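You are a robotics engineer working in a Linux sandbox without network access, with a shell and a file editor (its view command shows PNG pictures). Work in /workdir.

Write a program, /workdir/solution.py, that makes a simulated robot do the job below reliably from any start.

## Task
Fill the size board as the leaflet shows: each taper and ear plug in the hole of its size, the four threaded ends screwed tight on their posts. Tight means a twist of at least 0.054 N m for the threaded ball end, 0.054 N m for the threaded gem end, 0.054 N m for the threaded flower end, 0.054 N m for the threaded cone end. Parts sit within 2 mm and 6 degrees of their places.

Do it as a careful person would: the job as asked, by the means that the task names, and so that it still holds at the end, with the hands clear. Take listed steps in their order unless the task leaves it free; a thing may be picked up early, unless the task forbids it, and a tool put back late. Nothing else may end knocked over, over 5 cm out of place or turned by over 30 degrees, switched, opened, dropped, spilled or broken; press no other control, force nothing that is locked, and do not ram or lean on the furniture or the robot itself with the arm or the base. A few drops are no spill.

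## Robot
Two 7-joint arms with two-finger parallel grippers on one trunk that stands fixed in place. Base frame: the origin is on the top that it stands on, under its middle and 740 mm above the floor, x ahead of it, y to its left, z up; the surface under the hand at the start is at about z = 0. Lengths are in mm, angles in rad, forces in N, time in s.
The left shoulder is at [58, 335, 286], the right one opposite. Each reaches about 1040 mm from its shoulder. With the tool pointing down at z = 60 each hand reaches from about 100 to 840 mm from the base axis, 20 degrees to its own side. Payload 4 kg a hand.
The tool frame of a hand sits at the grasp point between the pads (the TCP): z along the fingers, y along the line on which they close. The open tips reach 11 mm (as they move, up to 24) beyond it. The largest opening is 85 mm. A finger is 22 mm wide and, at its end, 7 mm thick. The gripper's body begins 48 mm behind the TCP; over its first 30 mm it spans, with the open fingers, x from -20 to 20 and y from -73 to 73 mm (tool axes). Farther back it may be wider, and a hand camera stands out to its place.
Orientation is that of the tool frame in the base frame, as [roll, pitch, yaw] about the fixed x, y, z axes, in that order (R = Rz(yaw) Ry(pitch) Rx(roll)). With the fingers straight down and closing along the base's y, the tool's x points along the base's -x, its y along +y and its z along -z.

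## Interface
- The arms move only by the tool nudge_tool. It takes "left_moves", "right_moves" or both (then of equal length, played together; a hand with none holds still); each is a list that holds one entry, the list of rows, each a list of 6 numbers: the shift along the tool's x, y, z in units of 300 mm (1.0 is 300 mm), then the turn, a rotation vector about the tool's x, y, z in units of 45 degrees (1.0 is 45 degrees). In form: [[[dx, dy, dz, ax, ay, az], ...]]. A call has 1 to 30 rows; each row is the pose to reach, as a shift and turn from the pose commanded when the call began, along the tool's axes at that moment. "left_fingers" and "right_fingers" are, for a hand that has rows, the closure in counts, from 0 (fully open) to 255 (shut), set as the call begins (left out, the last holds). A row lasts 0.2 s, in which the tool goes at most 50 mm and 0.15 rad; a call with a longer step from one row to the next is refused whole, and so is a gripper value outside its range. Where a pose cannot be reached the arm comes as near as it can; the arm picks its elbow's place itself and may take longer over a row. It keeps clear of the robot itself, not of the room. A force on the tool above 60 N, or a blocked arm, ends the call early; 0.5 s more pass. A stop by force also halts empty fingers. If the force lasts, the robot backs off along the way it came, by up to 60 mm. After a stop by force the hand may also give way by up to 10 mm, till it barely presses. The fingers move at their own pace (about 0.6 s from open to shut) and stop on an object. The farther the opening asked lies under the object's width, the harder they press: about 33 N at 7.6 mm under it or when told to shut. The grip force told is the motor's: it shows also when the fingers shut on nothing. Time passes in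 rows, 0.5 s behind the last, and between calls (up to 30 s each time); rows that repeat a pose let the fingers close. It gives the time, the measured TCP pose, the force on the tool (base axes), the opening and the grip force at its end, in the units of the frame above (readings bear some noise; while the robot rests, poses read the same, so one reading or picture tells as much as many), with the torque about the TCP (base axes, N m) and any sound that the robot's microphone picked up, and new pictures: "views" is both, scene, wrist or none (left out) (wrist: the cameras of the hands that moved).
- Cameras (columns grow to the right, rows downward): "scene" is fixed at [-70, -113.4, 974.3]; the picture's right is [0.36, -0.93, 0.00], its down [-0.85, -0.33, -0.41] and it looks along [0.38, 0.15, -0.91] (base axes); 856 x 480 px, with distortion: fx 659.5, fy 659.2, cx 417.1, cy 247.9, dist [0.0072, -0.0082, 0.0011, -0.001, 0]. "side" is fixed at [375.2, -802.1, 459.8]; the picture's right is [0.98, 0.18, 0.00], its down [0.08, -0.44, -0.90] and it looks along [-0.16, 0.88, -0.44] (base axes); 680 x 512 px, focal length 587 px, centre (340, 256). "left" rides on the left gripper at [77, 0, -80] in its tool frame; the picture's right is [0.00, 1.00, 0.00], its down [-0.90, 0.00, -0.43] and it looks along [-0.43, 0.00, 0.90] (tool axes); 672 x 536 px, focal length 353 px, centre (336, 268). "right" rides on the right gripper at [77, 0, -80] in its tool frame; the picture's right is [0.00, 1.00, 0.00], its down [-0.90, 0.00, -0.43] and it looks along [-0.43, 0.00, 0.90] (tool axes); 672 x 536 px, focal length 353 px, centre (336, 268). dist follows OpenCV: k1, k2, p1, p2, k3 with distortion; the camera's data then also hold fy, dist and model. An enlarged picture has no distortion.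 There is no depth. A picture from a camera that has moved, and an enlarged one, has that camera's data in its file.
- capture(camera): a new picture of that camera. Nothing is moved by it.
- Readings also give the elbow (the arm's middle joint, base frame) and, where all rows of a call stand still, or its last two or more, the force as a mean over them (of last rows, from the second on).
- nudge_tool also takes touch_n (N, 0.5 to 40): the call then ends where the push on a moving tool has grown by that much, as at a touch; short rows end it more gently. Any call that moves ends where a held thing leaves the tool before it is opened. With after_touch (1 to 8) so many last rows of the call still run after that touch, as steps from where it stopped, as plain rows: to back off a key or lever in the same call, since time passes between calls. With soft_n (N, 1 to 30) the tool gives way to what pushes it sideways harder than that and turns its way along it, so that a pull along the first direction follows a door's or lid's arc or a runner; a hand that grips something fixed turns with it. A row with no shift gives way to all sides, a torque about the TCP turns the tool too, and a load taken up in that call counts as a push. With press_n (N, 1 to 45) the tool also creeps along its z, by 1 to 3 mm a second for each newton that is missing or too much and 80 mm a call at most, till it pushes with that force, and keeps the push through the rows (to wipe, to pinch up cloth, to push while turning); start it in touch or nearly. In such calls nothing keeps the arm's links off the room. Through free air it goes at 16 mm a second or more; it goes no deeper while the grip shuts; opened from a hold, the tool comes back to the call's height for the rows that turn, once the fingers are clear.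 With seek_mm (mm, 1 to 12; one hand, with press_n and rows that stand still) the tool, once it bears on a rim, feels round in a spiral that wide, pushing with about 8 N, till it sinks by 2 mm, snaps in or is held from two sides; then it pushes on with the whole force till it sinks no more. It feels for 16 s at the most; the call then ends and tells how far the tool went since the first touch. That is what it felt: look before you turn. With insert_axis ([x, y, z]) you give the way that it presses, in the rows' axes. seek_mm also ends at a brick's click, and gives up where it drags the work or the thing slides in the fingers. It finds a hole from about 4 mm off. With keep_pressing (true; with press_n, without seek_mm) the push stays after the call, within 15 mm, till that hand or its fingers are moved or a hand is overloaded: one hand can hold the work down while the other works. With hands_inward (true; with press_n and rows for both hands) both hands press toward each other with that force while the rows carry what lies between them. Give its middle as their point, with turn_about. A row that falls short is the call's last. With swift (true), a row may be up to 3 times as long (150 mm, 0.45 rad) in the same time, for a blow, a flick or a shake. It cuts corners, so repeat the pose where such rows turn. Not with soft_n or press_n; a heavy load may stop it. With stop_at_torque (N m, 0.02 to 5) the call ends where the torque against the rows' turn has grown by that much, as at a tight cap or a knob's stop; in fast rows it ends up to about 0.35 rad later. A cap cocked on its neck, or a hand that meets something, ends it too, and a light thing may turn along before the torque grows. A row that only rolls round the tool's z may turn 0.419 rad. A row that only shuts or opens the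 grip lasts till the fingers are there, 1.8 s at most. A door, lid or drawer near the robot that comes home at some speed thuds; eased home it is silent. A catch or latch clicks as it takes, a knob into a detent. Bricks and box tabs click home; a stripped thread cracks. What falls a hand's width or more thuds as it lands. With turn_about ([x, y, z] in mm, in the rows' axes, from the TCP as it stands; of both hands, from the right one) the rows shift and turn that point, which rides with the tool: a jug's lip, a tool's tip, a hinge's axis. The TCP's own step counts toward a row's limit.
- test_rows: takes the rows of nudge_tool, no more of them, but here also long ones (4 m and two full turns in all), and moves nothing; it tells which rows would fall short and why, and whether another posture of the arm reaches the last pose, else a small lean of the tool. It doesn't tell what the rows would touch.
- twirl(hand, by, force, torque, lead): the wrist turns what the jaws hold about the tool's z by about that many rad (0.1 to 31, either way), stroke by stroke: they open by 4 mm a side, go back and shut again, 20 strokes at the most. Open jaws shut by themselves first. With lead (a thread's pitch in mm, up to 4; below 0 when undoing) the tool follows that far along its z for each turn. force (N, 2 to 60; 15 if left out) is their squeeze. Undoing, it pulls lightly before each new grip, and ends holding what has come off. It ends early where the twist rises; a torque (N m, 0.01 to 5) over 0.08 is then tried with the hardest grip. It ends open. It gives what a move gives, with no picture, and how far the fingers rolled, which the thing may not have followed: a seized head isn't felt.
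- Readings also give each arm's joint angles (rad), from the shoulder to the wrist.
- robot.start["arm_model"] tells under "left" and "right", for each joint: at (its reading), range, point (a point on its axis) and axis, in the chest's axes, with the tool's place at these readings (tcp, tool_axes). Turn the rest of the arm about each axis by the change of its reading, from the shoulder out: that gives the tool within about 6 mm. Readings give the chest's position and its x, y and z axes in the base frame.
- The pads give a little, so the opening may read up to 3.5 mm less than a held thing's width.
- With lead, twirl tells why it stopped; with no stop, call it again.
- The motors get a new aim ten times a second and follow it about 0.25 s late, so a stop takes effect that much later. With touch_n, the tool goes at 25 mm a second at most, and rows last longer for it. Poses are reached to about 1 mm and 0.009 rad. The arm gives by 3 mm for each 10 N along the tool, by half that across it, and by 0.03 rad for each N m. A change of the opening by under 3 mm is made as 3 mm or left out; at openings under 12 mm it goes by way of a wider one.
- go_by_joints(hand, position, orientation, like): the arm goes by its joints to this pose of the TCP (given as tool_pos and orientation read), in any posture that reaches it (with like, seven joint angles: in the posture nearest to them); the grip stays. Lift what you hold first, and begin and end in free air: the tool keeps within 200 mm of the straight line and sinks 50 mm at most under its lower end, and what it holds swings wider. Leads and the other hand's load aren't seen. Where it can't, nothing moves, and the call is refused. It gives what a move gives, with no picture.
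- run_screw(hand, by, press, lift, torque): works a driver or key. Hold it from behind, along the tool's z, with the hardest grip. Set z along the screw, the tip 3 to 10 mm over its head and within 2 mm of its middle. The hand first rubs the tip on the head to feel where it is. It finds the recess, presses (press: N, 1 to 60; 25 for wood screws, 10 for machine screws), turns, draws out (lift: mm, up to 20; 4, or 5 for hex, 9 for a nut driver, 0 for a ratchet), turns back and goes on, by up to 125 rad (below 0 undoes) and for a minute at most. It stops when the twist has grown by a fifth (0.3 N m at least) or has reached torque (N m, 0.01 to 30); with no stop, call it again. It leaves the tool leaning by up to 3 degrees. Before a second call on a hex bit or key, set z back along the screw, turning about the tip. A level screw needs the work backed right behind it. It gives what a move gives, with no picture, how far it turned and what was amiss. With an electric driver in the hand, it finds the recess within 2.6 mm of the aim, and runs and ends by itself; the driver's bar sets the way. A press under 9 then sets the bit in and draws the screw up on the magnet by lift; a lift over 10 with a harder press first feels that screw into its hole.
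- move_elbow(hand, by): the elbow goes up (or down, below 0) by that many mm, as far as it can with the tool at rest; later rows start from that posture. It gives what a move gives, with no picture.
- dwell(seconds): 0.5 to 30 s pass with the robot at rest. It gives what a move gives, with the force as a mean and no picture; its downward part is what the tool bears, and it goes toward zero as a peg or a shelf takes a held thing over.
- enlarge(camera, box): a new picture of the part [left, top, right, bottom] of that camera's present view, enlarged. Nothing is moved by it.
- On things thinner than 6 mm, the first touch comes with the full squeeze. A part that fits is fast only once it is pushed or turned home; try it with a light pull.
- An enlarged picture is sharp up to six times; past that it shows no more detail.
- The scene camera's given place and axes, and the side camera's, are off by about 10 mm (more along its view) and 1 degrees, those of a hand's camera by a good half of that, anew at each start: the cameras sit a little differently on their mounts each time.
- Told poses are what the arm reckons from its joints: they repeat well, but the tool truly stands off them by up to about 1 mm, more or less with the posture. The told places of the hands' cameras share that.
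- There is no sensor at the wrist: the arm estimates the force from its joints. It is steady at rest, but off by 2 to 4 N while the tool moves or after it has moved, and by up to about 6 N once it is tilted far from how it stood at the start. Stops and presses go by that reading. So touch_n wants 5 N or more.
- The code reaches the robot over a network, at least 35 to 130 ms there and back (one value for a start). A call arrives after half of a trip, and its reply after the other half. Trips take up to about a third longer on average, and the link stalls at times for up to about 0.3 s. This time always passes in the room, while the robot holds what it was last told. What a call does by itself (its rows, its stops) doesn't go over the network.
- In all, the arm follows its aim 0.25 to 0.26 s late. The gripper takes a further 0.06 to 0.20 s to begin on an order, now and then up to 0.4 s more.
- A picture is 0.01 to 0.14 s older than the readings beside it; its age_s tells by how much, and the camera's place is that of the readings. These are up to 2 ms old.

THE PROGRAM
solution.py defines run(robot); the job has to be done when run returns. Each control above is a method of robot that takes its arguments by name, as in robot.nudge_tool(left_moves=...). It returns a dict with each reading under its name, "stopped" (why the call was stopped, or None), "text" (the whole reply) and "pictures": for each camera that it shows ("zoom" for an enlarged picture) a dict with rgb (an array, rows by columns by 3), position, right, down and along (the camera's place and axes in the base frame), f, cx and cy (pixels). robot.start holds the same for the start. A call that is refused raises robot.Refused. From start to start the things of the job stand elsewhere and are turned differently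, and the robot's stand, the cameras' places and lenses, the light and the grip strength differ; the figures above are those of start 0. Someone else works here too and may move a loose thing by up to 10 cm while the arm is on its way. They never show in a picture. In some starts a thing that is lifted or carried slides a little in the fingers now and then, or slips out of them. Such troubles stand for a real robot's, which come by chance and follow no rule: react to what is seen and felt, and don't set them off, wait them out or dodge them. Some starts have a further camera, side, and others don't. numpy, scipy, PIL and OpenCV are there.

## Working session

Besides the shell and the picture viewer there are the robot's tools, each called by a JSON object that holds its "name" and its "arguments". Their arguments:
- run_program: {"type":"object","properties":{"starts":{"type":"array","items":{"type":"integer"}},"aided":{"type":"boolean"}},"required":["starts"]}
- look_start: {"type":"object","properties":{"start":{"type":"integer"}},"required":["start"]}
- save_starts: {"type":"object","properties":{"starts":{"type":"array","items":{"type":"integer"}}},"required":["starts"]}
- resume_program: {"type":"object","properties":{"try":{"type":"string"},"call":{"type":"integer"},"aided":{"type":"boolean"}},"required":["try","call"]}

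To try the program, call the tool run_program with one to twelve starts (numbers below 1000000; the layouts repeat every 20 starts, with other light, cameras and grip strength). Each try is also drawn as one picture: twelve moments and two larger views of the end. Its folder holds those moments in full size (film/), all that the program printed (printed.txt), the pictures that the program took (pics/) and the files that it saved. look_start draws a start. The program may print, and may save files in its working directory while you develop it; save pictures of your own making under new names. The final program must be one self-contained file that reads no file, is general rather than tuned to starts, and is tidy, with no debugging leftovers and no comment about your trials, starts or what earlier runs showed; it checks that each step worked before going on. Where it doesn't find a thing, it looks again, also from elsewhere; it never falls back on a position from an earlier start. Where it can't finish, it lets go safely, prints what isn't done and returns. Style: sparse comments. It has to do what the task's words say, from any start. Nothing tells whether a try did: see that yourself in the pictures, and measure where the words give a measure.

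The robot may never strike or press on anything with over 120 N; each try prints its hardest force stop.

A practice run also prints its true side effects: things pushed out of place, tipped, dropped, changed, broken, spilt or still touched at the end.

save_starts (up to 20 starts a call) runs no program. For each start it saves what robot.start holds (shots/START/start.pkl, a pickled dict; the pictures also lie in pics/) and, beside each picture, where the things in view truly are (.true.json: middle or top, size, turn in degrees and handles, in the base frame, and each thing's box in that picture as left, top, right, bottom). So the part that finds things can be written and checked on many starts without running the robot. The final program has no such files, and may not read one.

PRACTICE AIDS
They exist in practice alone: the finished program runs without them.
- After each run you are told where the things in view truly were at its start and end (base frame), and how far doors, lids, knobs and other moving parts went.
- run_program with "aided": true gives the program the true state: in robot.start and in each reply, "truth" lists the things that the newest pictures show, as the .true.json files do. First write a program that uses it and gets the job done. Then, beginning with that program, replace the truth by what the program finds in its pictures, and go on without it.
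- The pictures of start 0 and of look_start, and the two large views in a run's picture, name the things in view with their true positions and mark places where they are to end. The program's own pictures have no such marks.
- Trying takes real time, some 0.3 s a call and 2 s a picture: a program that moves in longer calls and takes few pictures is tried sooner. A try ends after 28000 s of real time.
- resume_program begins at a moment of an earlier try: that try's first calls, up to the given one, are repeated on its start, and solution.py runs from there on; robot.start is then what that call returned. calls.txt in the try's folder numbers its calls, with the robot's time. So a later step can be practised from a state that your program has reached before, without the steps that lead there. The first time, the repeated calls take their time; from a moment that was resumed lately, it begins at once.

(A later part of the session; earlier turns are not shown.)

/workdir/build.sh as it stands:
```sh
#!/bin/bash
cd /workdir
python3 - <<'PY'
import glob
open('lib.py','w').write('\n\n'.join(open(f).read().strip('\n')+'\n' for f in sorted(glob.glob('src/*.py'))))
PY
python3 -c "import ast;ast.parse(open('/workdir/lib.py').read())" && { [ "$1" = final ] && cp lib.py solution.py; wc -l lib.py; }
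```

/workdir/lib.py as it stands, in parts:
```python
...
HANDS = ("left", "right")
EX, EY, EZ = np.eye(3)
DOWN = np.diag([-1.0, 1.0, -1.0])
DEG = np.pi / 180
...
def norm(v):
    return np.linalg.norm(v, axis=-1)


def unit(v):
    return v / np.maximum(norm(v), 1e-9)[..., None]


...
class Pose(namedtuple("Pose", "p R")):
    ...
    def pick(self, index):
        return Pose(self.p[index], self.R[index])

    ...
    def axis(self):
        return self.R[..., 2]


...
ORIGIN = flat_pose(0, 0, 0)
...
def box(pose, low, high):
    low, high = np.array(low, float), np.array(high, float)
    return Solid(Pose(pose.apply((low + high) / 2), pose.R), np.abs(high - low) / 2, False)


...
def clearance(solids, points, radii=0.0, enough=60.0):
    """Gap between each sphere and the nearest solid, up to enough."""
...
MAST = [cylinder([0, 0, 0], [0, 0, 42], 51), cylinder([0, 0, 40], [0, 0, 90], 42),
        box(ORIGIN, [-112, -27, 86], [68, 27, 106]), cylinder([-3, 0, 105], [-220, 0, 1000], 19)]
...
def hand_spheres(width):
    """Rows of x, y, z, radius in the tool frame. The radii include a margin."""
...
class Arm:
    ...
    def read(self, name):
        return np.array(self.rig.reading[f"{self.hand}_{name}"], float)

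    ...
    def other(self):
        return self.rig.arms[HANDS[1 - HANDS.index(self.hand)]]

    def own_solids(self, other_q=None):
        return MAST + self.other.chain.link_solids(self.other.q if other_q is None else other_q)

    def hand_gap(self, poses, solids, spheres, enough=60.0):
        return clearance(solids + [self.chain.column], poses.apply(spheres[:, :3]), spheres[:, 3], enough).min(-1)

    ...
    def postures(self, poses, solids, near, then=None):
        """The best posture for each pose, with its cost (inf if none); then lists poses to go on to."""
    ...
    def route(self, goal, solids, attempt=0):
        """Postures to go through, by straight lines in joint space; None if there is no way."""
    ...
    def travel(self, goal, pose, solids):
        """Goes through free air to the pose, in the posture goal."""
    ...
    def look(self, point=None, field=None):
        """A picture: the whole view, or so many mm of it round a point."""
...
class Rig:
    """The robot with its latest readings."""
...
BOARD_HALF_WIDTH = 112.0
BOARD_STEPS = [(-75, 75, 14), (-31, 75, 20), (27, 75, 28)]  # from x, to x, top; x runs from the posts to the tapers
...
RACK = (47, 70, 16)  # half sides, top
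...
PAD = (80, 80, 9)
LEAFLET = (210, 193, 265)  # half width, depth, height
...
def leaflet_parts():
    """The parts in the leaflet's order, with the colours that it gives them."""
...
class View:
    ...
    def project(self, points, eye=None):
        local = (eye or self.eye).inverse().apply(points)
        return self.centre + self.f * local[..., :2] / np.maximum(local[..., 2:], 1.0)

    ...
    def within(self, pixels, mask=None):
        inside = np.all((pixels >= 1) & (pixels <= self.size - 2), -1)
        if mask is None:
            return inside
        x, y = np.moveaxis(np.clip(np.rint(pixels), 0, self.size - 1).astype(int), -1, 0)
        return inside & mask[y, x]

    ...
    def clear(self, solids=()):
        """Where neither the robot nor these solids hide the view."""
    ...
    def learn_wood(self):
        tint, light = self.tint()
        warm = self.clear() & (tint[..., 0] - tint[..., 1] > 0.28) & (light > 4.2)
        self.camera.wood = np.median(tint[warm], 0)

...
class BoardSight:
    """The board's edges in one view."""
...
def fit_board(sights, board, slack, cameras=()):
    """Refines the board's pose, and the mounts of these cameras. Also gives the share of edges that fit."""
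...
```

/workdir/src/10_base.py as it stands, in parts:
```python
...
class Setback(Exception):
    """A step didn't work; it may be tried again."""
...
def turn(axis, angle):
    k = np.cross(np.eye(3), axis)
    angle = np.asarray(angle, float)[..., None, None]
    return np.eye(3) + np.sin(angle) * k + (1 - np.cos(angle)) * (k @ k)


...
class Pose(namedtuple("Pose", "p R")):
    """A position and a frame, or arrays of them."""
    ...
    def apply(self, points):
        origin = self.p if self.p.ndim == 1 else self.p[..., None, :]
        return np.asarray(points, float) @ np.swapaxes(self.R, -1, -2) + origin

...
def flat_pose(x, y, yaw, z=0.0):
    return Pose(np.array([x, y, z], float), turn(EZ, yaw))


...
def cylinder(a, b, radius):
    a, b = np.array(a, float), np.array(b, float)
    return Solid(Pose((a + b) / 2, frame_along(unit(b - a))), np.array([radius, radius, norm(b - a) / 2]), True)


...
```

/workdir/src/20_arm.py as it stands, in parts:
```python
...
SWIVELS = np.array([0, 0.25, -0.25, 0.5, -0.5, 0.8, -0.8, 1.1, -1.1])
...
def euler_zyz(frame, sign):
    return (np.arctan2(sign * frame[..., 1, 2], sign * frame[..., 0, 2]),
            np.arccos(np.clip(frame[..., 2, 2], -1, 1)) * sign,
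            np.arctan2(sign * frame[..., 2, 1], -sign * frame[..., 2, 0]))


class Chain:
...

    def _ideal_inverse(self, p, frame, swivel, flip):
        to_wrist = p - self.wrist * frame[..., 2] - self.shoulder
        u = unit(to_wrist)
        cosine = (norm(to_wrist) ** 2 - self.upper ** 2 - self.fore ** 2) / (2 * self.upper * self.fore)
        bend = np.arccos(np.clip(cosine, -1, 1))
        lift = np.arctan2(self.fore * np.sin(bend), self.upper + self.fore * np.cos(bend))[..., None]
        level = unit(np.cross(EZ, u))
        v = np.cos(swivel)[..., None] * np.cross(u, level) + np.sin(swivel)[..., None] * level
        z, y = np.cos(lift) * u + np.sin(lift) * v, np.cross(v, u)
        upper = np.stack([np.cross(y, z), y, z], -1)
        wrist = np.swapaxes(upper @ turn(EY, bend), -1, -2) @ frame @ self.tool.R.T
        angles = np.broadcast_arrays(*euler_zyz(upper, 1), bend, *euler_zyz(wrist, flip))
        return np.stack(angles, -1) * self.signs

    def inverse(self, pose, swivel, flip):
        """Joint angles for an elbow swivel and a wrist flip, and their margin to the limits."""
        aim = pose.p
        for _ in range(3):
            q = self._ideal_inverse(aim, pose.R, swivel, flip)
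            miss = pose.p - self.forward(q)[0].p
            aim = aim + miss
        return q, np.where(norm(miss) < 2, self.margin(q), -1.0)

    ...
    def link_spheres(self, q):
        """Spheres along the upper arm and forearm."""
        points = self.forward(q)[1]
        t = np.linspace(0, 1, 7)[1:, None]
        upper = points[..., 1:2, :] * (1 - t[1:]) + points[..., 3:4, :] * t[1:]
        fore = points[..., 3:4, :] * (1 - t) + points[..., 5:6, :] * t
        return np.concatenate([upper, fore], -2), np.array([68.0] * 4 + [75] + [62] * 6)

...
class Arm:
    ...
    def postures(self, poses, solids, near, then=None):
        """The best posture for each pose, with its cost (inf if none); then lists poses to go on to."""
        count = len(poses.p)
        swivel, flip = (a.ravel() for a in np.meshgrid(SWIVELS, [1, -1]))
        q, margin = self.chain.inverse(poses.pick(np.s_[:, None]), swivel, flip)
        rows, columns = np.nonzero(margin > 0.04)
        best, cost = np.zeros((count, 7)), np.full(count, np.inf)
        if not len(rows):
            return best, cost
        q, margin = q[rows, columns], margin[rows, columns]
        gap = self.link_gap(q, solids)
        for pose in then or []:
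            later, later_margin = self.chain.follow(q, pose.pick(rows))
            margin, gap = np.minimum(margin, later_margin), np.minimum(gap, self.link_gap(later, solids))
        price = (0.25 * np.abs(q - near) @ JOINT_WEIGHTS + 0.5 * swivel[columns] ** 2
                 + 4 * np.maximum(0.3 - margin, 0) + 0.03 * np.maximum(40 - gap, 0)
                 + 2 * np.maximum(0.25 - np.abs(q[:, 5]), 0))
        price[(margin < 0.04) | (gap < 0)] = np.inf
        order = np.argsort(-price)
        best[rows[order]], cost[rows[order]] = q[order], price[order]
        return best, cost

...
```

View /workdir/tmp/m.png

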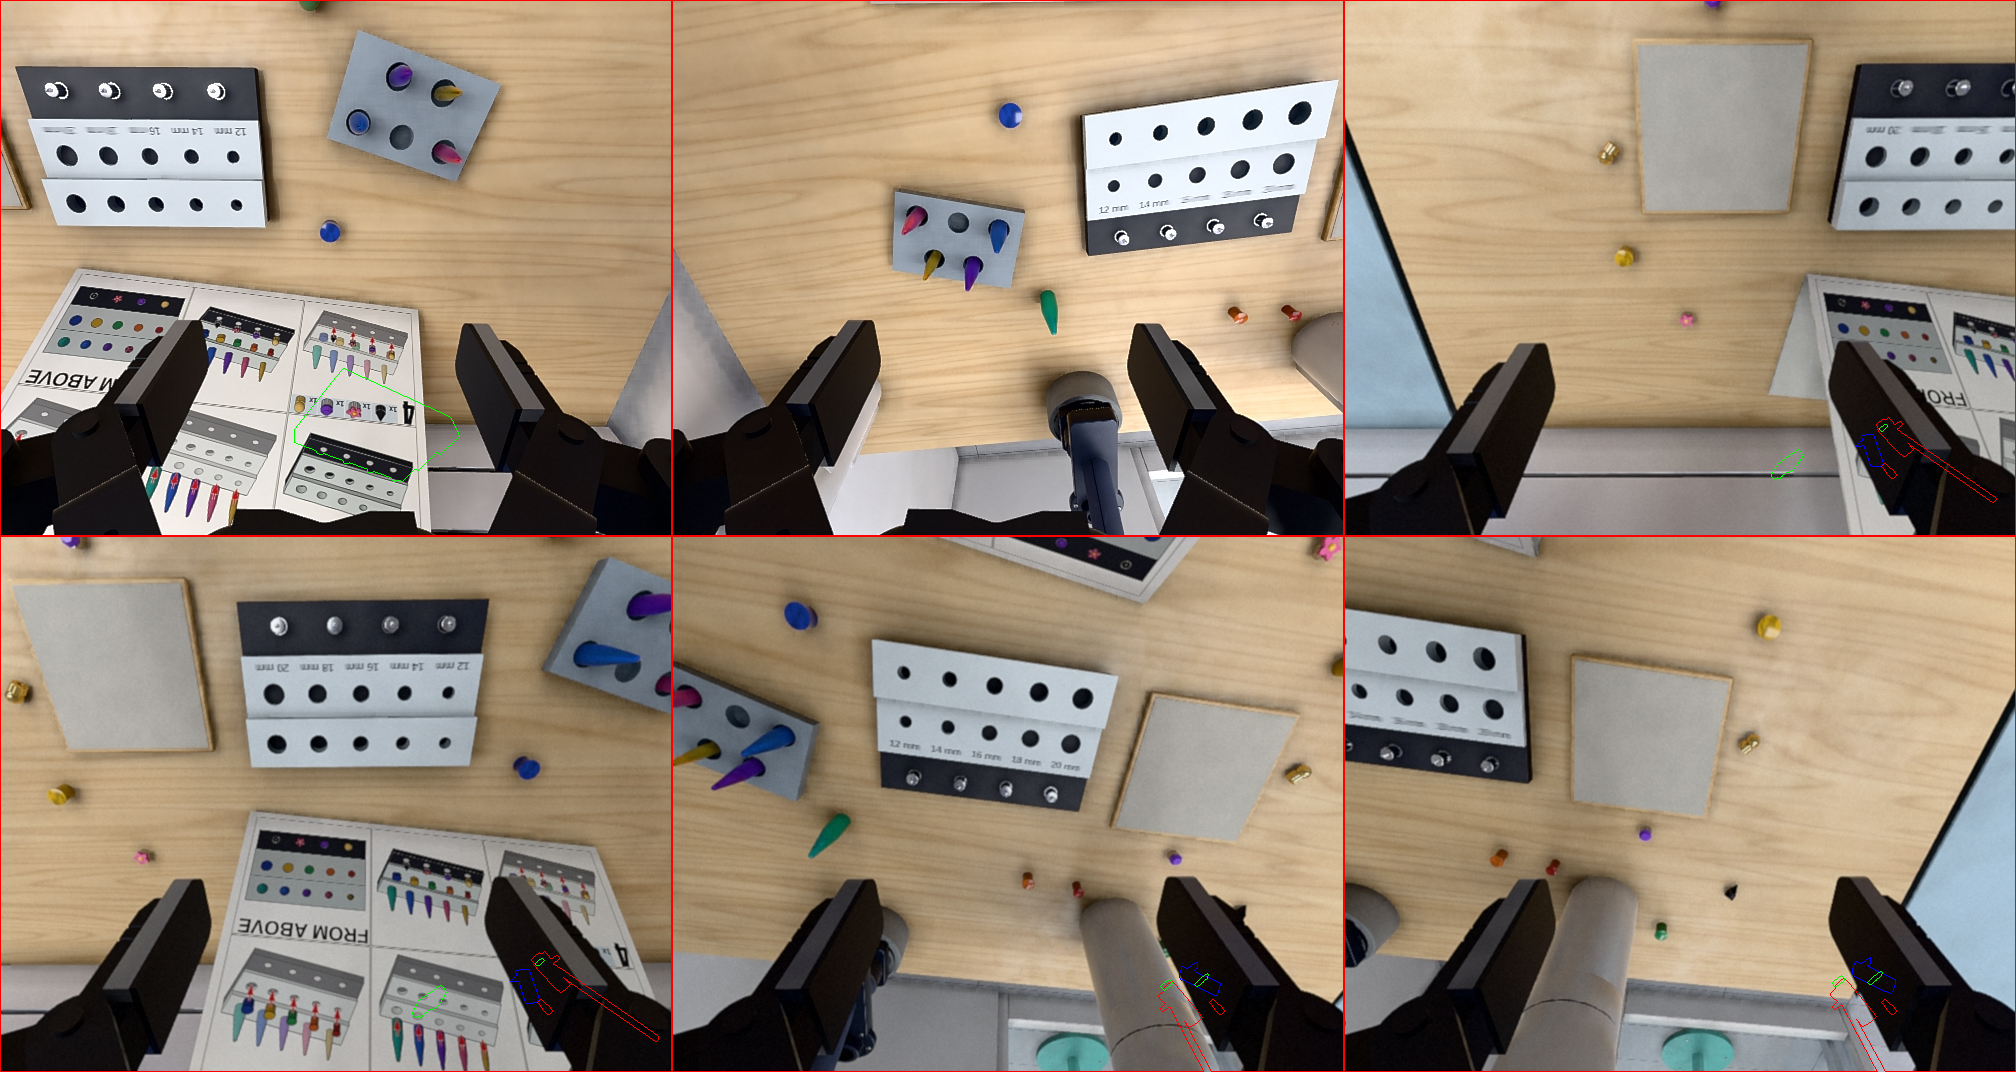

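```bash
cd /workdir; cat > src/55_room.py <<'E'
# ---------------------------------------------------------------- the table and what stands on it

CELL = 2.5
MAP_X, MAP_Y = np.arange(-200, 900, CELL), np.arange(-1000, 1000, CELL)
FAR = 3000


def table_map(views, z, hiding=()):
    """The shares of wood, dark and pale at each place of a level, and whether any view shows wood there."""
    grid = np.stack([*np.meshgrid(MAP_X, MAP_Y), np.full((len(MAP_Y), len(MAP_X)), z)], -1)
    total, wood = np.zeros(grid.shape, np.float32), np.zeros(grid.shape[:2], bool)
    for view in views:
        pixels = view.project(grid).astype(np.float32)
        seen = view.within(pixels, view.clear(hiding))
        surfaces = cv2.remap(view.surfaces(), pixels, None, cv2.INTER_LINEAR) * seen[..., None]
        total += surfaces
        wood |= cv2.blur(surfaces[..., 0], (3, 3)) > 0.7
    return *np.moveaxis(total / np.maximum(total.sum(-1, keepdims=True), 1e-3), -1, 0), wood


def match_pattern(patches, yaws, area):
    """Where in an area a pattern of rectangles (map, range of x, range of |y|) lies best: its pose and score."""
    i, j, w, h = cv2.boundingRect(area.astype(np.uint8))
    reach = int(max(np.hypot(np.abs(xs).max(), ys[1]) for _, xs, ys in patches) / CELL) + 1
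    offsets = np.stack(np.meshgrid(*[np.arange(-reach, reach + 1) * CELL] * 2), -1)
    best = (None, -np.inf)
    for yaw in yaws:
        x, y = np.moveaxis(offsets @ turn(EZ, yaw)[:2, :2], -1, 0)
        scores = []
        for layer, xs, ys in patches:
            kernel = ((x >= xs[0]) & (x <= xs[1]) & (np.abs(y) >= ys[0]) & (np.abs(y) <= ys[1])).astype(np.float32)
            scores.append(cv2.filter2D(layer[j:j + h, i:i + w].astype(np.float32), -1, kernel / kernel.sum()))
        _, top, _, at = cv2.minMaxLoc(0.7 * np.mean(scores, 0) + 0.3 * np.min(scores, 0))
        if top > best[1]:
            best = (flat_pose(MAP_X[i + at[0]], MAP_Y[j + at[1]], yaw), top)
    return best


def match_turned(patches, span, area):
    pose, _ = match_pattern(patches, np.arange(-span, span, 10) * DEG, area)
    return match_pattern(patches, np.arctan2(pose.R[1, 0], pose.R[0, 0]) + np.arange(-5, 6) * DEG, area)


def slab(pose, size, margin=0.0):
    x, y, top = size
    return box(pose, [-x - margin, -y - margin, -10], [x + margin, y + margin, top])


class Room:
    """What is known of the walls and of the things on the table."""

    def __init__(self, arms):
        links = np.vstack([p + r[:, None] for p, r in (arm.chain.link_spheres(arm.q) for arm in arms)])
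        # Until the walls are seen, the arms keep to the space that they span already.
        self.back, self.left = max(arm.pose.p[0] for arm in arms) + 190, links[:, 1].max() + 30
        self.ground = min(arm.pose.p[2] for arm in arms) - 30
        self.leaflet = self.board = self.rack = self.pad = self.wood = self.table = None
        self.parts = leaflet_parts()
        self.scores = {}

    def walls(self):
        return [box(ORIGIN, [-FAR, -FAR, -200], [FAR, FAR, self.ground]),
                box(ORIGIN, [self.back - 5, -FAR, 0], [FAR, FAR, FAR]),
                box(ORIGIN, [-FAR, self.left - 5, 0], [FAR, FAR, FAR]),
                box(ORIGIN, [self.back - 105, -FAR, 225], [FAR, FAR, 420])]  # goods on the wall's hooks

    def leaflet_solids(self):
        if self.leaflet is None:
            return []
        w, depth, height = LEAFLET
        face = self.leaflet @ Pose(-5 * EX, turn(EY, 28 * DEG))
        return [box(face, [0, -w - 8, 0], [90, w + 8, height + 45]),
                box(self.leaflet, [-5, -w - 8, 0], [depth, w + 8, 8])]

    def board_solids(self):
        if self.board is None:
            return []
        w = BOARD_HALF_WIDTH
        posts = [cylinder(self.board.apply(p.seat * [1, 1, 0]), self.board.apply(p.seat + 6 * EZ), 6)
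                 for p in self.parts if p.family == "end" and not p.done]
        return posts + [box(self.board, [a, -w, -10], [b, w, top]) for a, b, top in BOARD_STEPS]

    def tray_solids(self, margin=2.0):
        return [slab(pose, size, margin) for pose, size in ((self.rack, RACK), (self.pad, PAD)) if pose is not None]

    def part_solids(self, but=None):
        return [s for p in self.parts if p is not but and p.pose is not None for s in p.solids(p.pose)]

    def solids(self, but=None):
        return self.walls() + self.leaflet_solids() + self.board_solids() + self.tray_solids() + self.part_solids(but)

    def holes(self):
        return [p for p in self.parts if p.family != "end" and not p.done]

    def map_walls(self, views):
        """Finds the table's top, the walls at its far and left edges, and the leaflet."""
        _, _, pale, wood = table_map(views, 0)
        _, labels, stats, _ = cv2.connectedComponentsWithStats(cv2.dilate(wood.astype(np.uint8), np.ones((15, 15))))
        wood = wood & (labels == 1 + stats[1:, cv2.CC_STAT_AREA].argmax())
        xs, ys = MAP_X[wood.sum(0) * CELL > 70], MAP_Y[wood.sum(1) * CELL > 100]
        table = ((MAP_X >= xs[0]) & (MAP_X <= xs[-1])) & ((MAP_Y >= ys[0]) & (MAP_Y <= ys[-1]))[:, None]
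        w, depth, _ = LEAFLET
        patches = [(pale, (2, 20), (0, w - 3)), (~wood, (20, depth - 20), (0, w - 3)), (wood, (-20, -2), (0, w)),
                   (wood, (0, 60), (w + 3, w + 25)), (~wood, (3, 60), (w - 25, w - 3))]
        leaflet, score = match_turned(patches, 40, table)
        self.scores["leaflet"] = score
        if score < 0.6:
            raise Setback("the leaflet isn't found")
        self.wood, self.table, self.leaflet = wood, table, leaflet
        self.back, self.left, self.ground = xs[-1], ys[-1], 0.0

    def map_board(self, views):
        (front, back, _), (step, _, z), _ = BOARD_STEPS
        wood, dark, pale, _ = table_map(views, z, self.leaflet_solids())
        w = BOARD_HALF_WIDTH
        patches = [(dark, (front + 3, step - 3), (0, w)), (pale, (step + 3, step + 25), (0, w)),
                   (pale, (step + 25, back - 3), (0, w)), (1 - dark, (front - 25, front - 5), (0, w)),
                   (1 - dark, (front, step), (w + 4, w + 24)), (dark, (front + 3, step - 3), (w - 24, w - 4))]
        board, score = match_turned(patches, 180, self.table)
        self.scores["board"] = score
        if score < 0.6:
            raise Setback("the board isn't found")
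        self.board = board

    def map_trays(self, views):
        self.pad = self.rack = None
        for name, (x, y, top), border in (("pad", PAD, 5), ("rack", RACK, 0)):
            _, dark, pale, _ = table_map(views, top, self.leaflet_solids() + self.board_solids() + self.tray_solids())
            grey, x, y = (dark + pale) * self.table, x - border, y - border
            patches = [(grey, (-x, x), (0, y)), (grey, (-x, x), (y - 10, y)), (1 - grey, (-x, x), (y + 1, y + 11)),
                       (grey, (-x, 10 - x), (0, y)), (1 - grey, (-x - 11, -x - 1), (0, y)),
                       (grey, (x - 10, x), (0, y)), (1 - grey, (x + 1, x + 11), (0, y))]
            pose, score = match_turned(patches, 90, self.table)
            setattr(self, name, pose if score > 0.62 else None)
            self.scores[name] = score
E
./build.sh; python3 tmp/t_room.py
```

```text
845 lib.py
727.9 412.67136520166144 279.0
702.5 465.0 (array([467.5, -40. ]), np.float64(-5.0)) 0.9895782470703125
(array([ 305., -130.]), np.float64(0.0)) 2.8233532905578613
(array([ 305.3, -129.6]), np.float64(-0.0)) 0.5394163032539416 3.3102610111236572
[ 1.46  4.98 -4.05] [-0.23 -0.42 -0.61]
[-3.5   3.99  8.85] [0.06 0.06 0.38]
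700.0 467.5 (array([470., -45.]), np.float64(-7.0)) (array([267.5, 127.5]), np.float64(-17.0)) (array([ 290., -365.]), np.float64(1.0)) {'leaflet': 0.8656584620475769, 'board': 0.8082351684570312, 'pad': 0.8836538791656494, 'rack': 0.8385433554649353} 7.120793104171753
```

View /workdir/tmp/m.png

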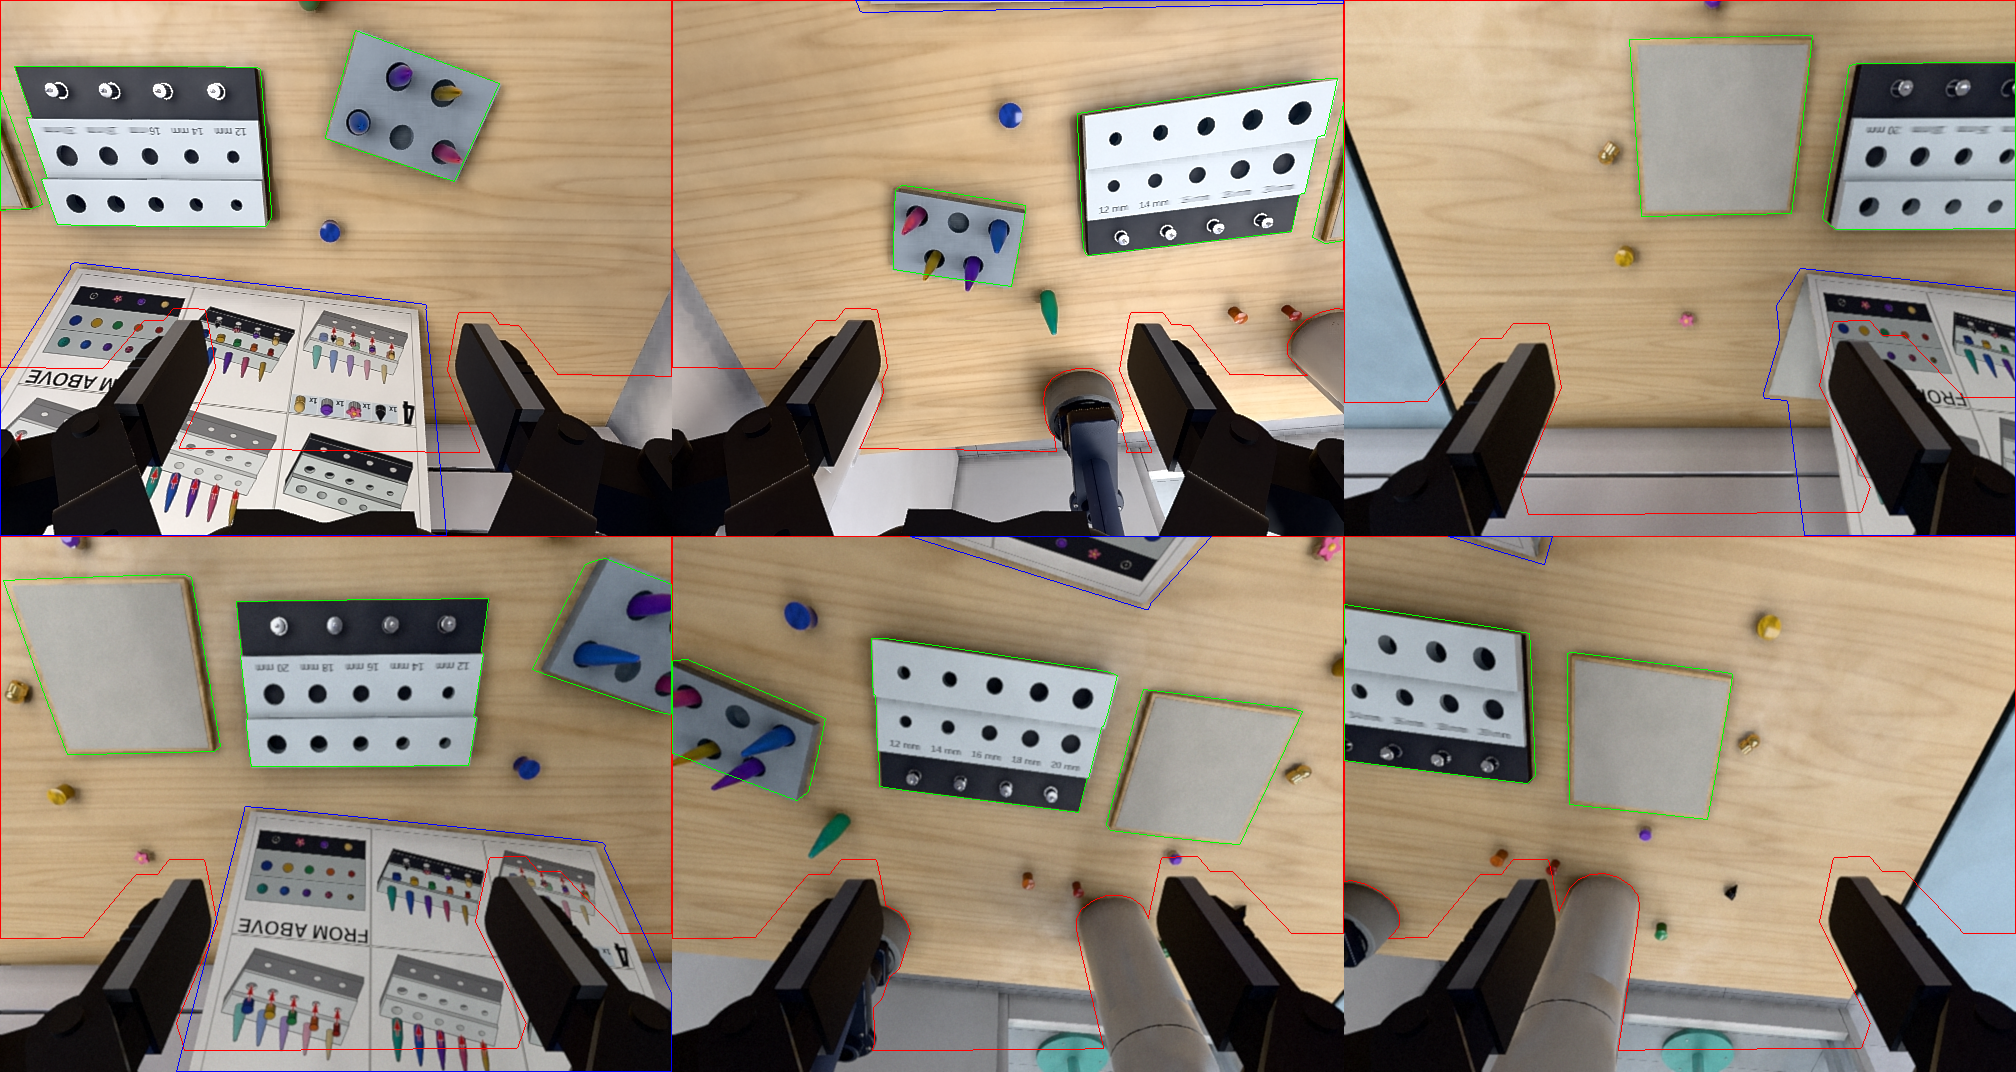

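```bash
cd /workdir; python3 - <<'E'
import pickle,numpy as np,sys
from lib import *
class Rb:
    def __init__(s,st): s.start=st
for s in range(20):
    st=pickle.load(open(f'shots/{s}/start.pkl','rb')); rig=Rig(Rb(st))
    print(s,[(p['rgb'].shape[:2],p['f'],p['cx'],'dist' in p,rig.arms[h].camera.told.p.round(1).tolist(),rig.arms[h].camera.told.axis.round(2).tolist(),rig.arms[h].chain.shoulder.round().tolist()) for h in HANDS for p in [st['pictures'][h]]][s%2], np.round(rig.arms['left'].chain.limits[:,1],2) if s==0 else '')
E
```

```text
0 ((536, 672), 352.7, 336.0, False, [77.6, 0.0, -80.3], [-0.43, -0.0, 0.9], [60.0, 330.0, 286.0]) [3.05 2.2  3.05 2.53 3.05 2.04 3.05]
1 ((536, 672), 352.7, 336.0, False, [76.3, 0.7, -80.0], [-0.43, 0.0, 0.9], [60.0, -330.0, 286.0]) 
2 ((536, 672), 352.7, 336.0, False, [77.0, 0.8, -80.6], [-0.43, -0.0, 0.9], [60.0, 330.0, 286.0]) 
3 ((536, 672), 352.7, 336.0, False, [77.0, -0.5, -80.1], [-0.43, -0.0, 0.9], [60.0, -330.0, 286.0]) 
4 ((536, 672), 352.7, 336.0, False, [77.3, 0.4, -80.2], [-0.43, 0.0, 0.9], [60.0, 330.0, 286.0]) 
5 ((536, 672), 352.7, 336.0, False, [77.2, 0.7, -80.2], [-0.43, -0.0, 0.9], [60.0, -330.0, 286.0]) 
6 ((536, 672), 352.7, 336.0, False, [77.5, 0.5, -80.2], [-0.43, -0.0, 0.9], [60.0, 330.0, 286.0]) 
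7 ((536, 672), 352.7, 336.0, False, [77.6, -0.5, -79.6], [-0.43, -0.0, 0.9], [60.0, -330.0, 286.0]) 
8 ((536, 672), 352.7, 336.0, False, [76.6, 0.2, -80.2], [-0.43, -0.0, 0.9], [60.0, 330.0, 286.0]) 
9 ((536, 672), 352.7, 336.0, False, [76.4, -0.8, -79.9], [-0.43, -0.0, 0.9], [60.0, -330.0, 286.0]) 
10 ((536, 672), 352.7, 336.0, False, [76.4, 0.5, -80.2], [-0.43, 0.0, 0.9], [60.0, 330.0, 286.0]) 
11 ((536, 672), 352.7, 336.0, False, [77.7, -0.4, -80.1], [-0.43, 0.0, 0.9], [60.0, -330.0, 286.0]) 
12 ((536, 672), 352.7, 336.0, False, [76.7, 0.7, -80.2], [-0.43, 0.0, 0.9], [60.0, 330.0, 286.0]) 
13 ((536, 672), 352.7, 336.0, False, [77.6, 0.2, -80.0], [-0.43, 0.0, 0.9], [60.0, -330.0, 286.0]) 
14 ((536, 672), 352.7, 336.0, False, [77.8, -0.5, -80.2], [-0.43, -0.0, 0.9], [60.0, 330.0, 286.0]) 
15 ((536, 672), 352.7, 336.0, False, [76.5, 0.4, -80.2], [-0.43, -0.0, 0.9], [60.0, -330.0, 286.0]) 
16 ((536, 672), 352.7, 336.0, False, [77.5, -0.3, -80.6], [-0.43, 0.0, 0.9], [60.0, 330.0, 286.0]) 
17 ((536, 672), 352.7, 336.0, False, [76.7, 0.5, -79.9], [-0.43, 0.0, 0.9], [60.0, -330.0, 286.0]) 
18 ((536, 672), 352.7, 336.0, False, [77.4, 0.7, -80.5], [-0.43, -0.0, 0.9], [60.0, 330.0, 286.0]) 
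19 ((536, 672), 352.7, 336.0, False, [76.2, -0.6, -79.9], [-0.43, 0.0, 0.9], [60.0, -330.0, 286.0]) 
```

```bash
cd /workdir; sed -i 's/self.back, self.left, self.ground = xs\[-1\], ys\[-1\], 0.0/self.back, self.left, self.ground = xs[-1], ys[-1], min(self.ground, TALLEST)/; s/^FAR = 3000/FAR = 3000\nTALLEST = 95.0  # nothing loose on the table stands higher/' src/55_room.py
cat > src/80_scout.py <<'E'
# ---------------------------------------------------------------- looking round

def tool_frames(yaws, pitches, rolls=(0,)):
    yaw, pitch, roll = (a.ravel() * DEG for a in np.meshgrid(yaws, pitches, rolls))
    return turn(EZ, yaw) @ turn(EY, pitch) @ turn(EX, roll) @ DOWN


GAZE_FRAMES = tool_frames(np.arange(0, 360, 22.5), (-35, -20, -5, 10, 25, 40), (0, 25, -25))
Move = namedtuple("Move", "cost arm q pose")


def side_of(arm):
    return np.sign(arm.chain.shoulder[1])


class Scout:
    """Moves the hands through free air and finds things with their cameras."""

    def __init__(self, robot):
        self.rig = Rig(robot)
        self.arms = list(self.rig.arms.values())
        self.room = Room(self.arms)

    def obstacles(self, arm, but=None):
        """What an arm has to keep clear of once the other is parked."""
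        return self.room.solids(but) + arm.own_solids(arm.other.home and arm.other.home.q)

    def best_move(self, arm, poses, price, solids=None):
        solids = solids or self.obstacles(arm)
        price = price + np.where(arm.hand_gap(poses, solids, hand_spheres(85), 20) < 12, np.inf, 0)
        order = np.argsort(price)[:90]
        q, cost = arm.postures(poses.pick(order), solids, arm.q)
        best = np.argmin(cost + price[order])
        return Move(cost[best] + price[order[best]], arm, q[best], poses.pick(order[best]))

    def go(self, move):
        if not np.isfinite(move.cost):
            raise Setback("no arm gets there")
        if move is not move.arm.home:
            self.park(move.arm.other)
        move.arm.travel(move.q, move.pose, self.room.solids())

    def park(self, arm):
        if arm.home and np.abs(arm.q - arm.home.q).max() > 0.3:
            self.go(arm.home)

    def standby(self, arm, sideways):
        """A high place for the hand, as far out to its side as there is room, up to so many mm."""
        ys = side_of(arm) * np.arange(sideways, 100, -30.0)
        poses = Pose(np.c_[np.full(len(ys), 310), ys, np.full(len(ys), 400)], np.tile(DOWN, (len(ys), 1, 1)))
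        return self.best_move(arm, poses, 0.3 * np.arange(len(ys)), self.room.solids() + MAST)

    def gaze(self, arm, target, distance, slant=15, shun=(), bearing=None):
        """The best move that shows the target from this far, if it can be from none of the places in shun."""
        ray = GAZE_FRAMES @ arm.camera.mount.R @ unit(np.array([0, -0.1, 1]))
        eyes = target - distance * ray
        poses = Pose(eyes - GAZE_FRAMES @ arm.camera.mount.p, GAZE_FRAMES)
        price = np.abs(np.arccos(-ray[:, 2]) / DEG - slant) / 25 + np.abs(GAZE_FRAMES[:, 2, 1])
        for eye in shun:
            price += np.maximum(45 - np.arccos(np.clip(ray @ unit(target - eye), -1, 1)) / DEG, 0) / 10
        if bearing is not None:
            price += 2 * (1 + GAZE_FRAMES[:, :, 0] @ turn(EZ, bearing * DEG)[:, 0])
        sight = target - np.linspace(30, distance, 12)[:, None] * ray[:, None]
        screens = [s for s in self.obstacles(arm) + [arm.chain.column] if norm(s.pose.p - target) > 25]
        price += 0.4 * np.maximum(14 - clearance(screens, sight, 0, 14).min(1), 0)
        return self.best_move(arm, poses, price)

    def show(self, target, distance, arms=None, **wishes):
        """Brings a hand camera to look at the target; gives its arm."""
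        moves = [self.gaze(arm, target, distance, **wishes) for arm in arms or self.arms]
        move = min(moves, key=lambda m: m.cost - side_of(m.arm) * target[1] / 100)
        self.go(move)
        return move.arm

    def find_room(self):
        views = []
        for arm in self.arms:
            self.go(self.standby(arm, 250))
        for arm in self.arms:
            views.append(arm.look())
            views[-1].learn_wood()
        self.room.map_walls(views)
        for arm in self.arms:
            arm.home = self.standby(arm, 500)
        self.room.map_board(views)
        return views

    def calibrate(self):
        """Finds how the cameras sit on the hands, from views of the board."""
        views = []
        for arm in self.arms:
            for distance, slant, bearing in ((330, 10, 0), (190, 30, 0), (230, 35, 90), (190, 30, 180), (230, 35, 270)):
                self.show(self.room.board.p, distance, [arm], slant=slant, bearing=bearing)
                views.append(arm.look())
        sights = [BoardSight(view, self.room.holes(), []) for view in views]
        self.room.board, share = fit_board(sights, self.room.board, 18, [arm.camera for arm in self.arms])
        print("calibration", round(share, 2))
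        return views

    def survey(self):
        views = []
        for y in np.arange(min(self.room.left - 130, 420), -620, -200):
            for x in (130, 390):
                target = np.array([x, y, 0.0])
                if clearance([arm.chain.column for arm in self.arms], target) < 40:
                    target[0] += 40
                try:
                    views.append(self.show(target, 330).look(target, 340))
                except Setback as error:
                    print("survey", target, error)
        return views
E
./build.sh
cat > solution.py <<'E'
import sys,pickle,time
sys.path.insert(0,'/workdir')
from lib import *
def pack(v): 
    v.rgb=cv2.imencode('.png',v.rgb)[1]; return v
def run(robot):
    t0=time.time()
    s=Scout(robot); room=s.room; D={'truth':robot.start['truth']}
    try:
        D['first']=s.find_room(); print('walls',room.back,room.left,[a.home.pose.p[1] for a in s.arms],{k:round(v,2) for k,v in room.scores.items()})
        D['cal']=s.calibrate()
        D['survey']=s.survey()
        V=D['first']+D['cal']+D['survey']
        room.map_walls(V); room.map_trays(V); print('walls',room.back,room.left,{k:round(v,2) for k,v in room.scores.items()})
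        D['close']=[]
        for t in sorted([t for t in D['truth'] if any(k in t['name'] for k in('stretching','plug','threaded'))],key=lambda t:-t['centre'][1]):
            c=np.array(t['centre'])
            try:
                a=s.show(c,190+(40 if 'taper' in t['name'] else 0),slant=30); D['close'].append(a.look(c,130))
                D['close'][-1].truth=t
            except Setback as e: print('close',t['name'],c,e)
        D['truth2']=robot.capture(camera='scene')['truth']
    except Setback as e: print('FAILED',e)
    D['room']=room
    for k in ('first','cal','survey','close'):
        for v in D.get(k,[]): pack(v)
    pickle.dump(D,open('data.pkl','wb'))
    print('time',round(time.time()-t0),s.rig.reading['clock'])
E
```

```text
959 lib.py
```

{"name": "run_program", "arguments": {"starts": [6], "aided": true}}

```text
start 6: the program ran to its end; ended at 56 s after 13 calls; force stops 0; side effects: none; picture: runs/008_start6/film.png
truly, at the start (base frame, mm): stretching taper middle [251.0, 157.0, 37.0], turned -107.0 degrees; stone ear plug middle [119.0, -266.0, 10.0], turned 158.0 degrees; stretching taper middle [303.0, 164.0, 38.0], turned -107.0 degrees; stone ear plug middle [124.0, -200.0, 10.0], turned 103.0 degrees; stretching taper middle [237.0, 114.0, 40.0], turned -107.0 degrees; stone ear plug middle [30.0, -412.0, 10.0], turned 2.0 degrees; stretching taper middle [276.0, 78.0, 41.0], turned -107.0 degrees; stone ear plug middle [416.0, -465.0, 10.0], turned -69.0 degrees; stretching taper middle [175.0, 32.0, 39.0], turned 2.0 degrees; stone ear plug middle [389.0, 51.0, 10.0], turned 110.0 degrees; threaded ball end middle [307.0, -475.0, 7.0], turned 57.0 degrees; threaded gem end middle [181.0, -375.0,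 8.0], turned -58.0 degrees; threaded flower end middle [503.0, -397.0, 7.0], turned 180.0 degrees; threaded cone end middle [109.0, -497.0, 6.0], turned -56.0 degrees; suede tassel middle [649.0, 200.0, 305.0], turned -86.0 degrees; suede tassel middle [649.0, 290.0, 305.0], turned -91.0 degrees
truly, at the end (base frame, mm): stretching taper middle [251.0, 157.0, 37.0], turned -107.0 degrees; stone ear plug middle [119.0, -266.0, 10.0], turned 158.0 degrees; stretching taper middle [303.0, 164.0, 38.0], turned -107.0 degrees; stone ear plug middle [124.0, -200.0, 10.0], turned 103.0 degrees; stretching taper middle [237.0, 114.0, 40.0], turned -107.0 degrees; stone ear plug middle [30.0, -412.0, 10.0], turned 2.0 degrees; stretching taper middle [276.0, 78.0, 41.0], turned -107.0 degrees; stone ear plug middle [416.0, -465.0, 10.0], turned -69.0 degrees; stretching taper middle [175.0, 32.0, 39.0], turned 2.0 degrees; stone ear plug middle [389.0, 51.0, 10.0], turned 110.0 degrees; threaded ball end middle [307.0, -475.0, 7.0], turned 57.0 degrees; threaded gem end middle [181.0, -375.0, 8.0], turned -58.0 degrees; threaded flower end middle [503.0, -397.0, 7.0], turned 180.0 degrees; threaded cone end middle [109.0, -497.0, 6.0], turned -56.0 degrees; size board middle [305.0, -130.0, 14.0], turned -90.0 degrees; leaflet middle [564.0, -60.0, 133.0], turned -97.0 degrees
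walls 700.0 467.5 [np.float64(350.0), np.float64(-500.0)] {'leaflet': 0.89, 'board': 0.92}
FAILED no arm gets there
time 21 56.3
```

```bash
cd /workdir; cat runs/008_start6/calls.txt | cut -c1-260; cat > tmp/t.py <<'E'
import sys,pickle,time; sys.path.insert(0,'/workdir')
from lib import *
class Rb:
    def __init__(s,st): s.start=st
s=Scout(Rb(pickle.load(open('shots/6/start.pkl','rb'))))
D=pickle.load(open('runs/008_start6/data.pkl','rb')); s.room=D['room']
for a in s.arms: a.home=s.standby(a,500)
for a in s.arms:
  for d,sl,b in ((330, 10, 0), (190, 30, 0), (230, 35, 90), (190, 30, 180), (230, 35, 270)):
    t=time.time(); m=s.gaze(a,s.room.board.p,d,sl,bearing=b); print(a.hand,d,m.cost,m.pose.p.round(),m.pose.axis.round(2),m.pose.R[:,0].round(2),round(time.time()-t,2))
E
python3 tmp/t.py
```

```text
1 1.9 s go_by_joints
2 7.3 s go_by_joints
3 12.8 s go_by_joints
4 17.9 s go_by_joints
5 20.1 s go_by_joints
6 21.1 s dwell
7 21.2 s capture
8 21.3 s capture
9 38.9 s go_by_joints
10 47.0 s go_by_joints
11 55.2 s go_by_joints
12 56.3 s dwell
13 56.4 s capture
left 330 32.18591246639354 [ 304. -126.  233.] [-0.17  0.   -0.98] [-0.98  0.    0.17] 0.03
left 190 inf [ 252. -126.   88.] [ 0.57  0.   -0.82] [-0.82  0.   -0.57] 0.03
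left 230 33.57212691486902 [ 298. -102.  134.] [-0.   -0.17 -0.98] [-0.   -0.98  0.17] 0.03
left 190 inf [ 252. -126.   88.] [ 0.57  0.   -0.82] [-0.82  0.   -0.57] 0.03
left 230 33.71450968659658 [ 297. -148.  134.] [ 0.    0.17 -0.98] [0.   0.98 0.17] 0.03
right 330 32.47073923370947 [ 304. -125.  233.] [-0.17  0.   -0.98] [-0.98  0.    0.17] 0.03
right 190 inf [ 252. -125.   88.] [ 0.57  0.   -0.82] [-0.82  0.   -0.57] 0.03
right 230 33.8623589650912 [ 306. -103.  134.] [-0.07 -0.16 -0.98] [-0.38 -0.91  0.17] 0.03
right 190 inf [ 252. -125.   88.] [ 0.57  0.   -0.82] [-0.82  0.   -0.57] 0.03
right 230 33.893137021981296 [ 307. -147.  134.] [-0.07  0.16 -0.98] [-0.38  0.91  0.17] 0.03
```

```bash
cd /workdir; python3 - <<'E'
s=open('/workdir/src/80_scout.py').read()
s=s.replace("screens = [s for s in self.obstacles(arm) + [arm.chain.column] if norm(s.pose.p - target) > 25]","screens = [s for s in self.obstacles(arm)[1:] + [arm.chain.column] if norm(s.pose.p - target) > 25]")
s=s.replace("((330, 10, 0), (190, 30, 0), (230, 35, 90), (190, 30, 180), (230, 35, 270))","((400, 10, 180), (250, 30, 0), (250, 30, 90), (250, 30, 180), (250, 30, 270))")
open('/workdir/src/80_scout.py','w').write(s)
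E
./build.sh; sed -i 's/        D\[.close.\]=\[\]/        D["close"]=[]/; s/190+(40 if .taper. in t\[.name.\] else 0)/235/' solution.py
cat > tmp/t.py <<'E'
import sys,pickle,time; sys.path.insert(0,'/workdir')
from lib import *
np.set_printoptions(precision=2,suppress=True,linewidth=150)
class Rb:
    def __init__(s,st): s.start=st
for k in (6,0,4,8,15):
  s=Scout(Rb(pickle.load(open(f'shots/{k}/start.pkl','rb'))))
  for a in s.arms:
    m=s.standby(a,250); r=a.route(m.q,s.room.solids()+a.own_solids())
    print(k,a.hand,a.q,m.q,m.pose.p,round(m.cost,1),r and len(r))
E
python3 tmp/t.py
```

```text
959 lib.py
6 left [ 0.26  0.61 -0.46  1.03  0.26  1.55  2.49] [ 1.85  0.47  2.25  1.7  -0.37  1.74 -2.75] [310. 250. 400.] 2.2 2
6 right [-0.78  0.64 -1.5   1.57  0.64  1.53  2.41] [-1.38  0.3  -2.05  1.65  0.27  1.63  2.47] [ 310. -250.  400.] 0.7 1
0 left [-0.3   0.34 -0.96  1.56  0.28  1.38  2.46] [-0.53  0.16 -1.38  1.52  0.15  1.59  2.3 ] [310. 130. 400.] 1.7 1
0 right [-0.64  0.59 -1.36  1.48  0.58  1.53  2.44] [-1.37  0.3  -2.05  1.65  0.27  1.63  2.47] [ 310. -250.  400.] 0.7 1
4 left [ 0.44  0.72 -0.39  0.76  0.26  1.7   2.44] [ 1.85  0.47  2.25  1.7  -0.37  1.74 -2.75] [310. 250. 400.] 2.2 1
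4 right [ 0.16  0.65  0.88  1.34 -0.5   1.38 -2.43] [ 1.85  0.47  2.25  1.7  -0.37  1.74 -2.75] [ 310. -250.  400.] 1.4 1
8 left [ 2.08 -0.73  1.3   1.67  0.7   1.67  2.37] [ 1.85  0.47  2.25  1.7  -0.37  1.74 -2.75] [310. 250. 400.] 1.6 1
8 right [ 0.21  0.45 -0.51  1.49  0.22  1.26  2.39] [-1.37  0.3  -2.05  1.65  0.27  1.63  2.47] [ 310. -250.  400.] 1.1 1
15 left [ 0.08  0.23  0.52  1.66 -0.12  1.29 -2.69] [ 1.85  0.47  2.25  1.7  -0.37  1.74 -2.75] [310. 250. 400.] 1.4 1
15 right [ 0.37  0.49 -0.37  1.44  0.18  1.25  2.38] [-1.38  0.3  -2.05  1.65  0.27  1.63  2.47] [ 310. -250.  400.] 1.2 1
```

```bash
cd /workdir; python3 - <<'E'
s=open('/workdir/src/20_arm.py').read()
s=s.replace("*euler_zyz(upper, 1), bend, *euler_zyz(wrist, flip))","*euler_zyz(upper, flips[0]), bend, *euler_zyz(wrist, flips[1]))")
s=s.replace("def _ideal_inverse(self, p, frame, swivel, flip):","def _ideal_inverse(self, p, frame, swivel, flips):")
s=s.replace('''    def inverse(self, pose, swivel, flip):
        """Joint angles for an elbow swivel and a wrist flip, and their margin to the limits."""''','''    def inverse(self, pose, swivel, flips):
        """Joint angles for an elbow swivel and flips of shoulder and wrist, and their margin to the limits."""''')
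s=s.replace("pose.R, swivel, flip)\n","pose.R, swivel, flips)\n")
s=s.replace('''        swivel, flip = (a.ravel() for a in np.meshgrid(SWIVELS, [1, -1]))
        q, margin = self.chain.inverse(poses.pick(np.s_[:, None]), swivel, flip)''','''        swivel, *flips = (a.ravel() for a in np.meshgrid(SWIVELS, [1, -1], [1, -1]))
        q, margin = self.chain.inverse(poses.pick(np.s_[:, None]), swivel, flips)''')
s=s.replace("+ 2 * np.maximum(0.25 - np.abs(q[:, 5]), 0))","+ 2 * np.maximum(0.25 - np.abs(q[:, 5]), 0) + 0.3 * np.maximum(np.abs(q[:, [2, 4]]) - 1.5, 0).sum(1))")
open('/workdir/src/20_arm.py','w').write(s)
E
./build.sh; python3 tmp/t.py
```

```text
959 lib.py
6 left [ 0.26  0.61 -0.46  1.03  0.26  1.55  2.49] [-1.4  -0.46 -1.    1.65 -0.39  1.74 -2.76] [310. 250. 400.] 2.0 None
6 right [-0.78  0.64 -1.5   1.57  0.64  1.53  2.41] [-1.38  0.3  -2.05  1.65  0.27  1.63  2.47] [ 310. -250.  400.] 0.8 1
0 left [-0.3   0.34 -0.96  1.56  0.28  1.38  2.46] [ 0.41 -0.1  -0.    1.65 -0.    1.59  2.73] [310. 220. 400.] 1.0 1
0 right [-0.64  0.59 -1.36  1.48  0.58  1.53  2.44] [-1.37  0.3  -2.05  1.65  0.27  1.63  2.47] [ 310. -250.  400.] 0.9 1
4 left [ 0.44  0.72 -0.39  0.76  0.26  1.7   2.44] [-1.4  -0.46 -1.01  1.65 -0.39  1.74 -2.76] [310. 250. 400.] 2.2 None
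4 right [ 0.16  0.65  0.88  1.34 -0.5   1.38 -2.43] [ 1.2  -0.2   0.71  1.69  0.13  1.6   2.64] [ 310. -250.  400.] 1.2 1
8 left [ 2.08 -0.73  1.3   1.67  0.7   1.67  2.37] [ 1.61 -0.32  0.93  1.7   0.25  1.64  2.45] [310. 250. 400.] 0.6 1
8 right [ 0.21  0.45 -0.51  1.49  0.22  1.26  2.39] [ 0.41 -0.1   0.    1.65  0.    1.59  2.73] [ 310. -220.  400.] 0.9 1
15 left [ 0.08  0.23  0.52  1.66 -0.12  1.29 -2.69] [ 1.2  -0.2   0.7   1.69  0.13  1.6   2.64] [310. 250. 400.] 1.0 1
15 right [ 0.37  0.49 -0.37  1.44  0.18  1.25  2.38] [ 0.41 -0.1  -0.    1.65  0.    1.59  2.73] [ 310. -220.  400.] 0.8 1
```

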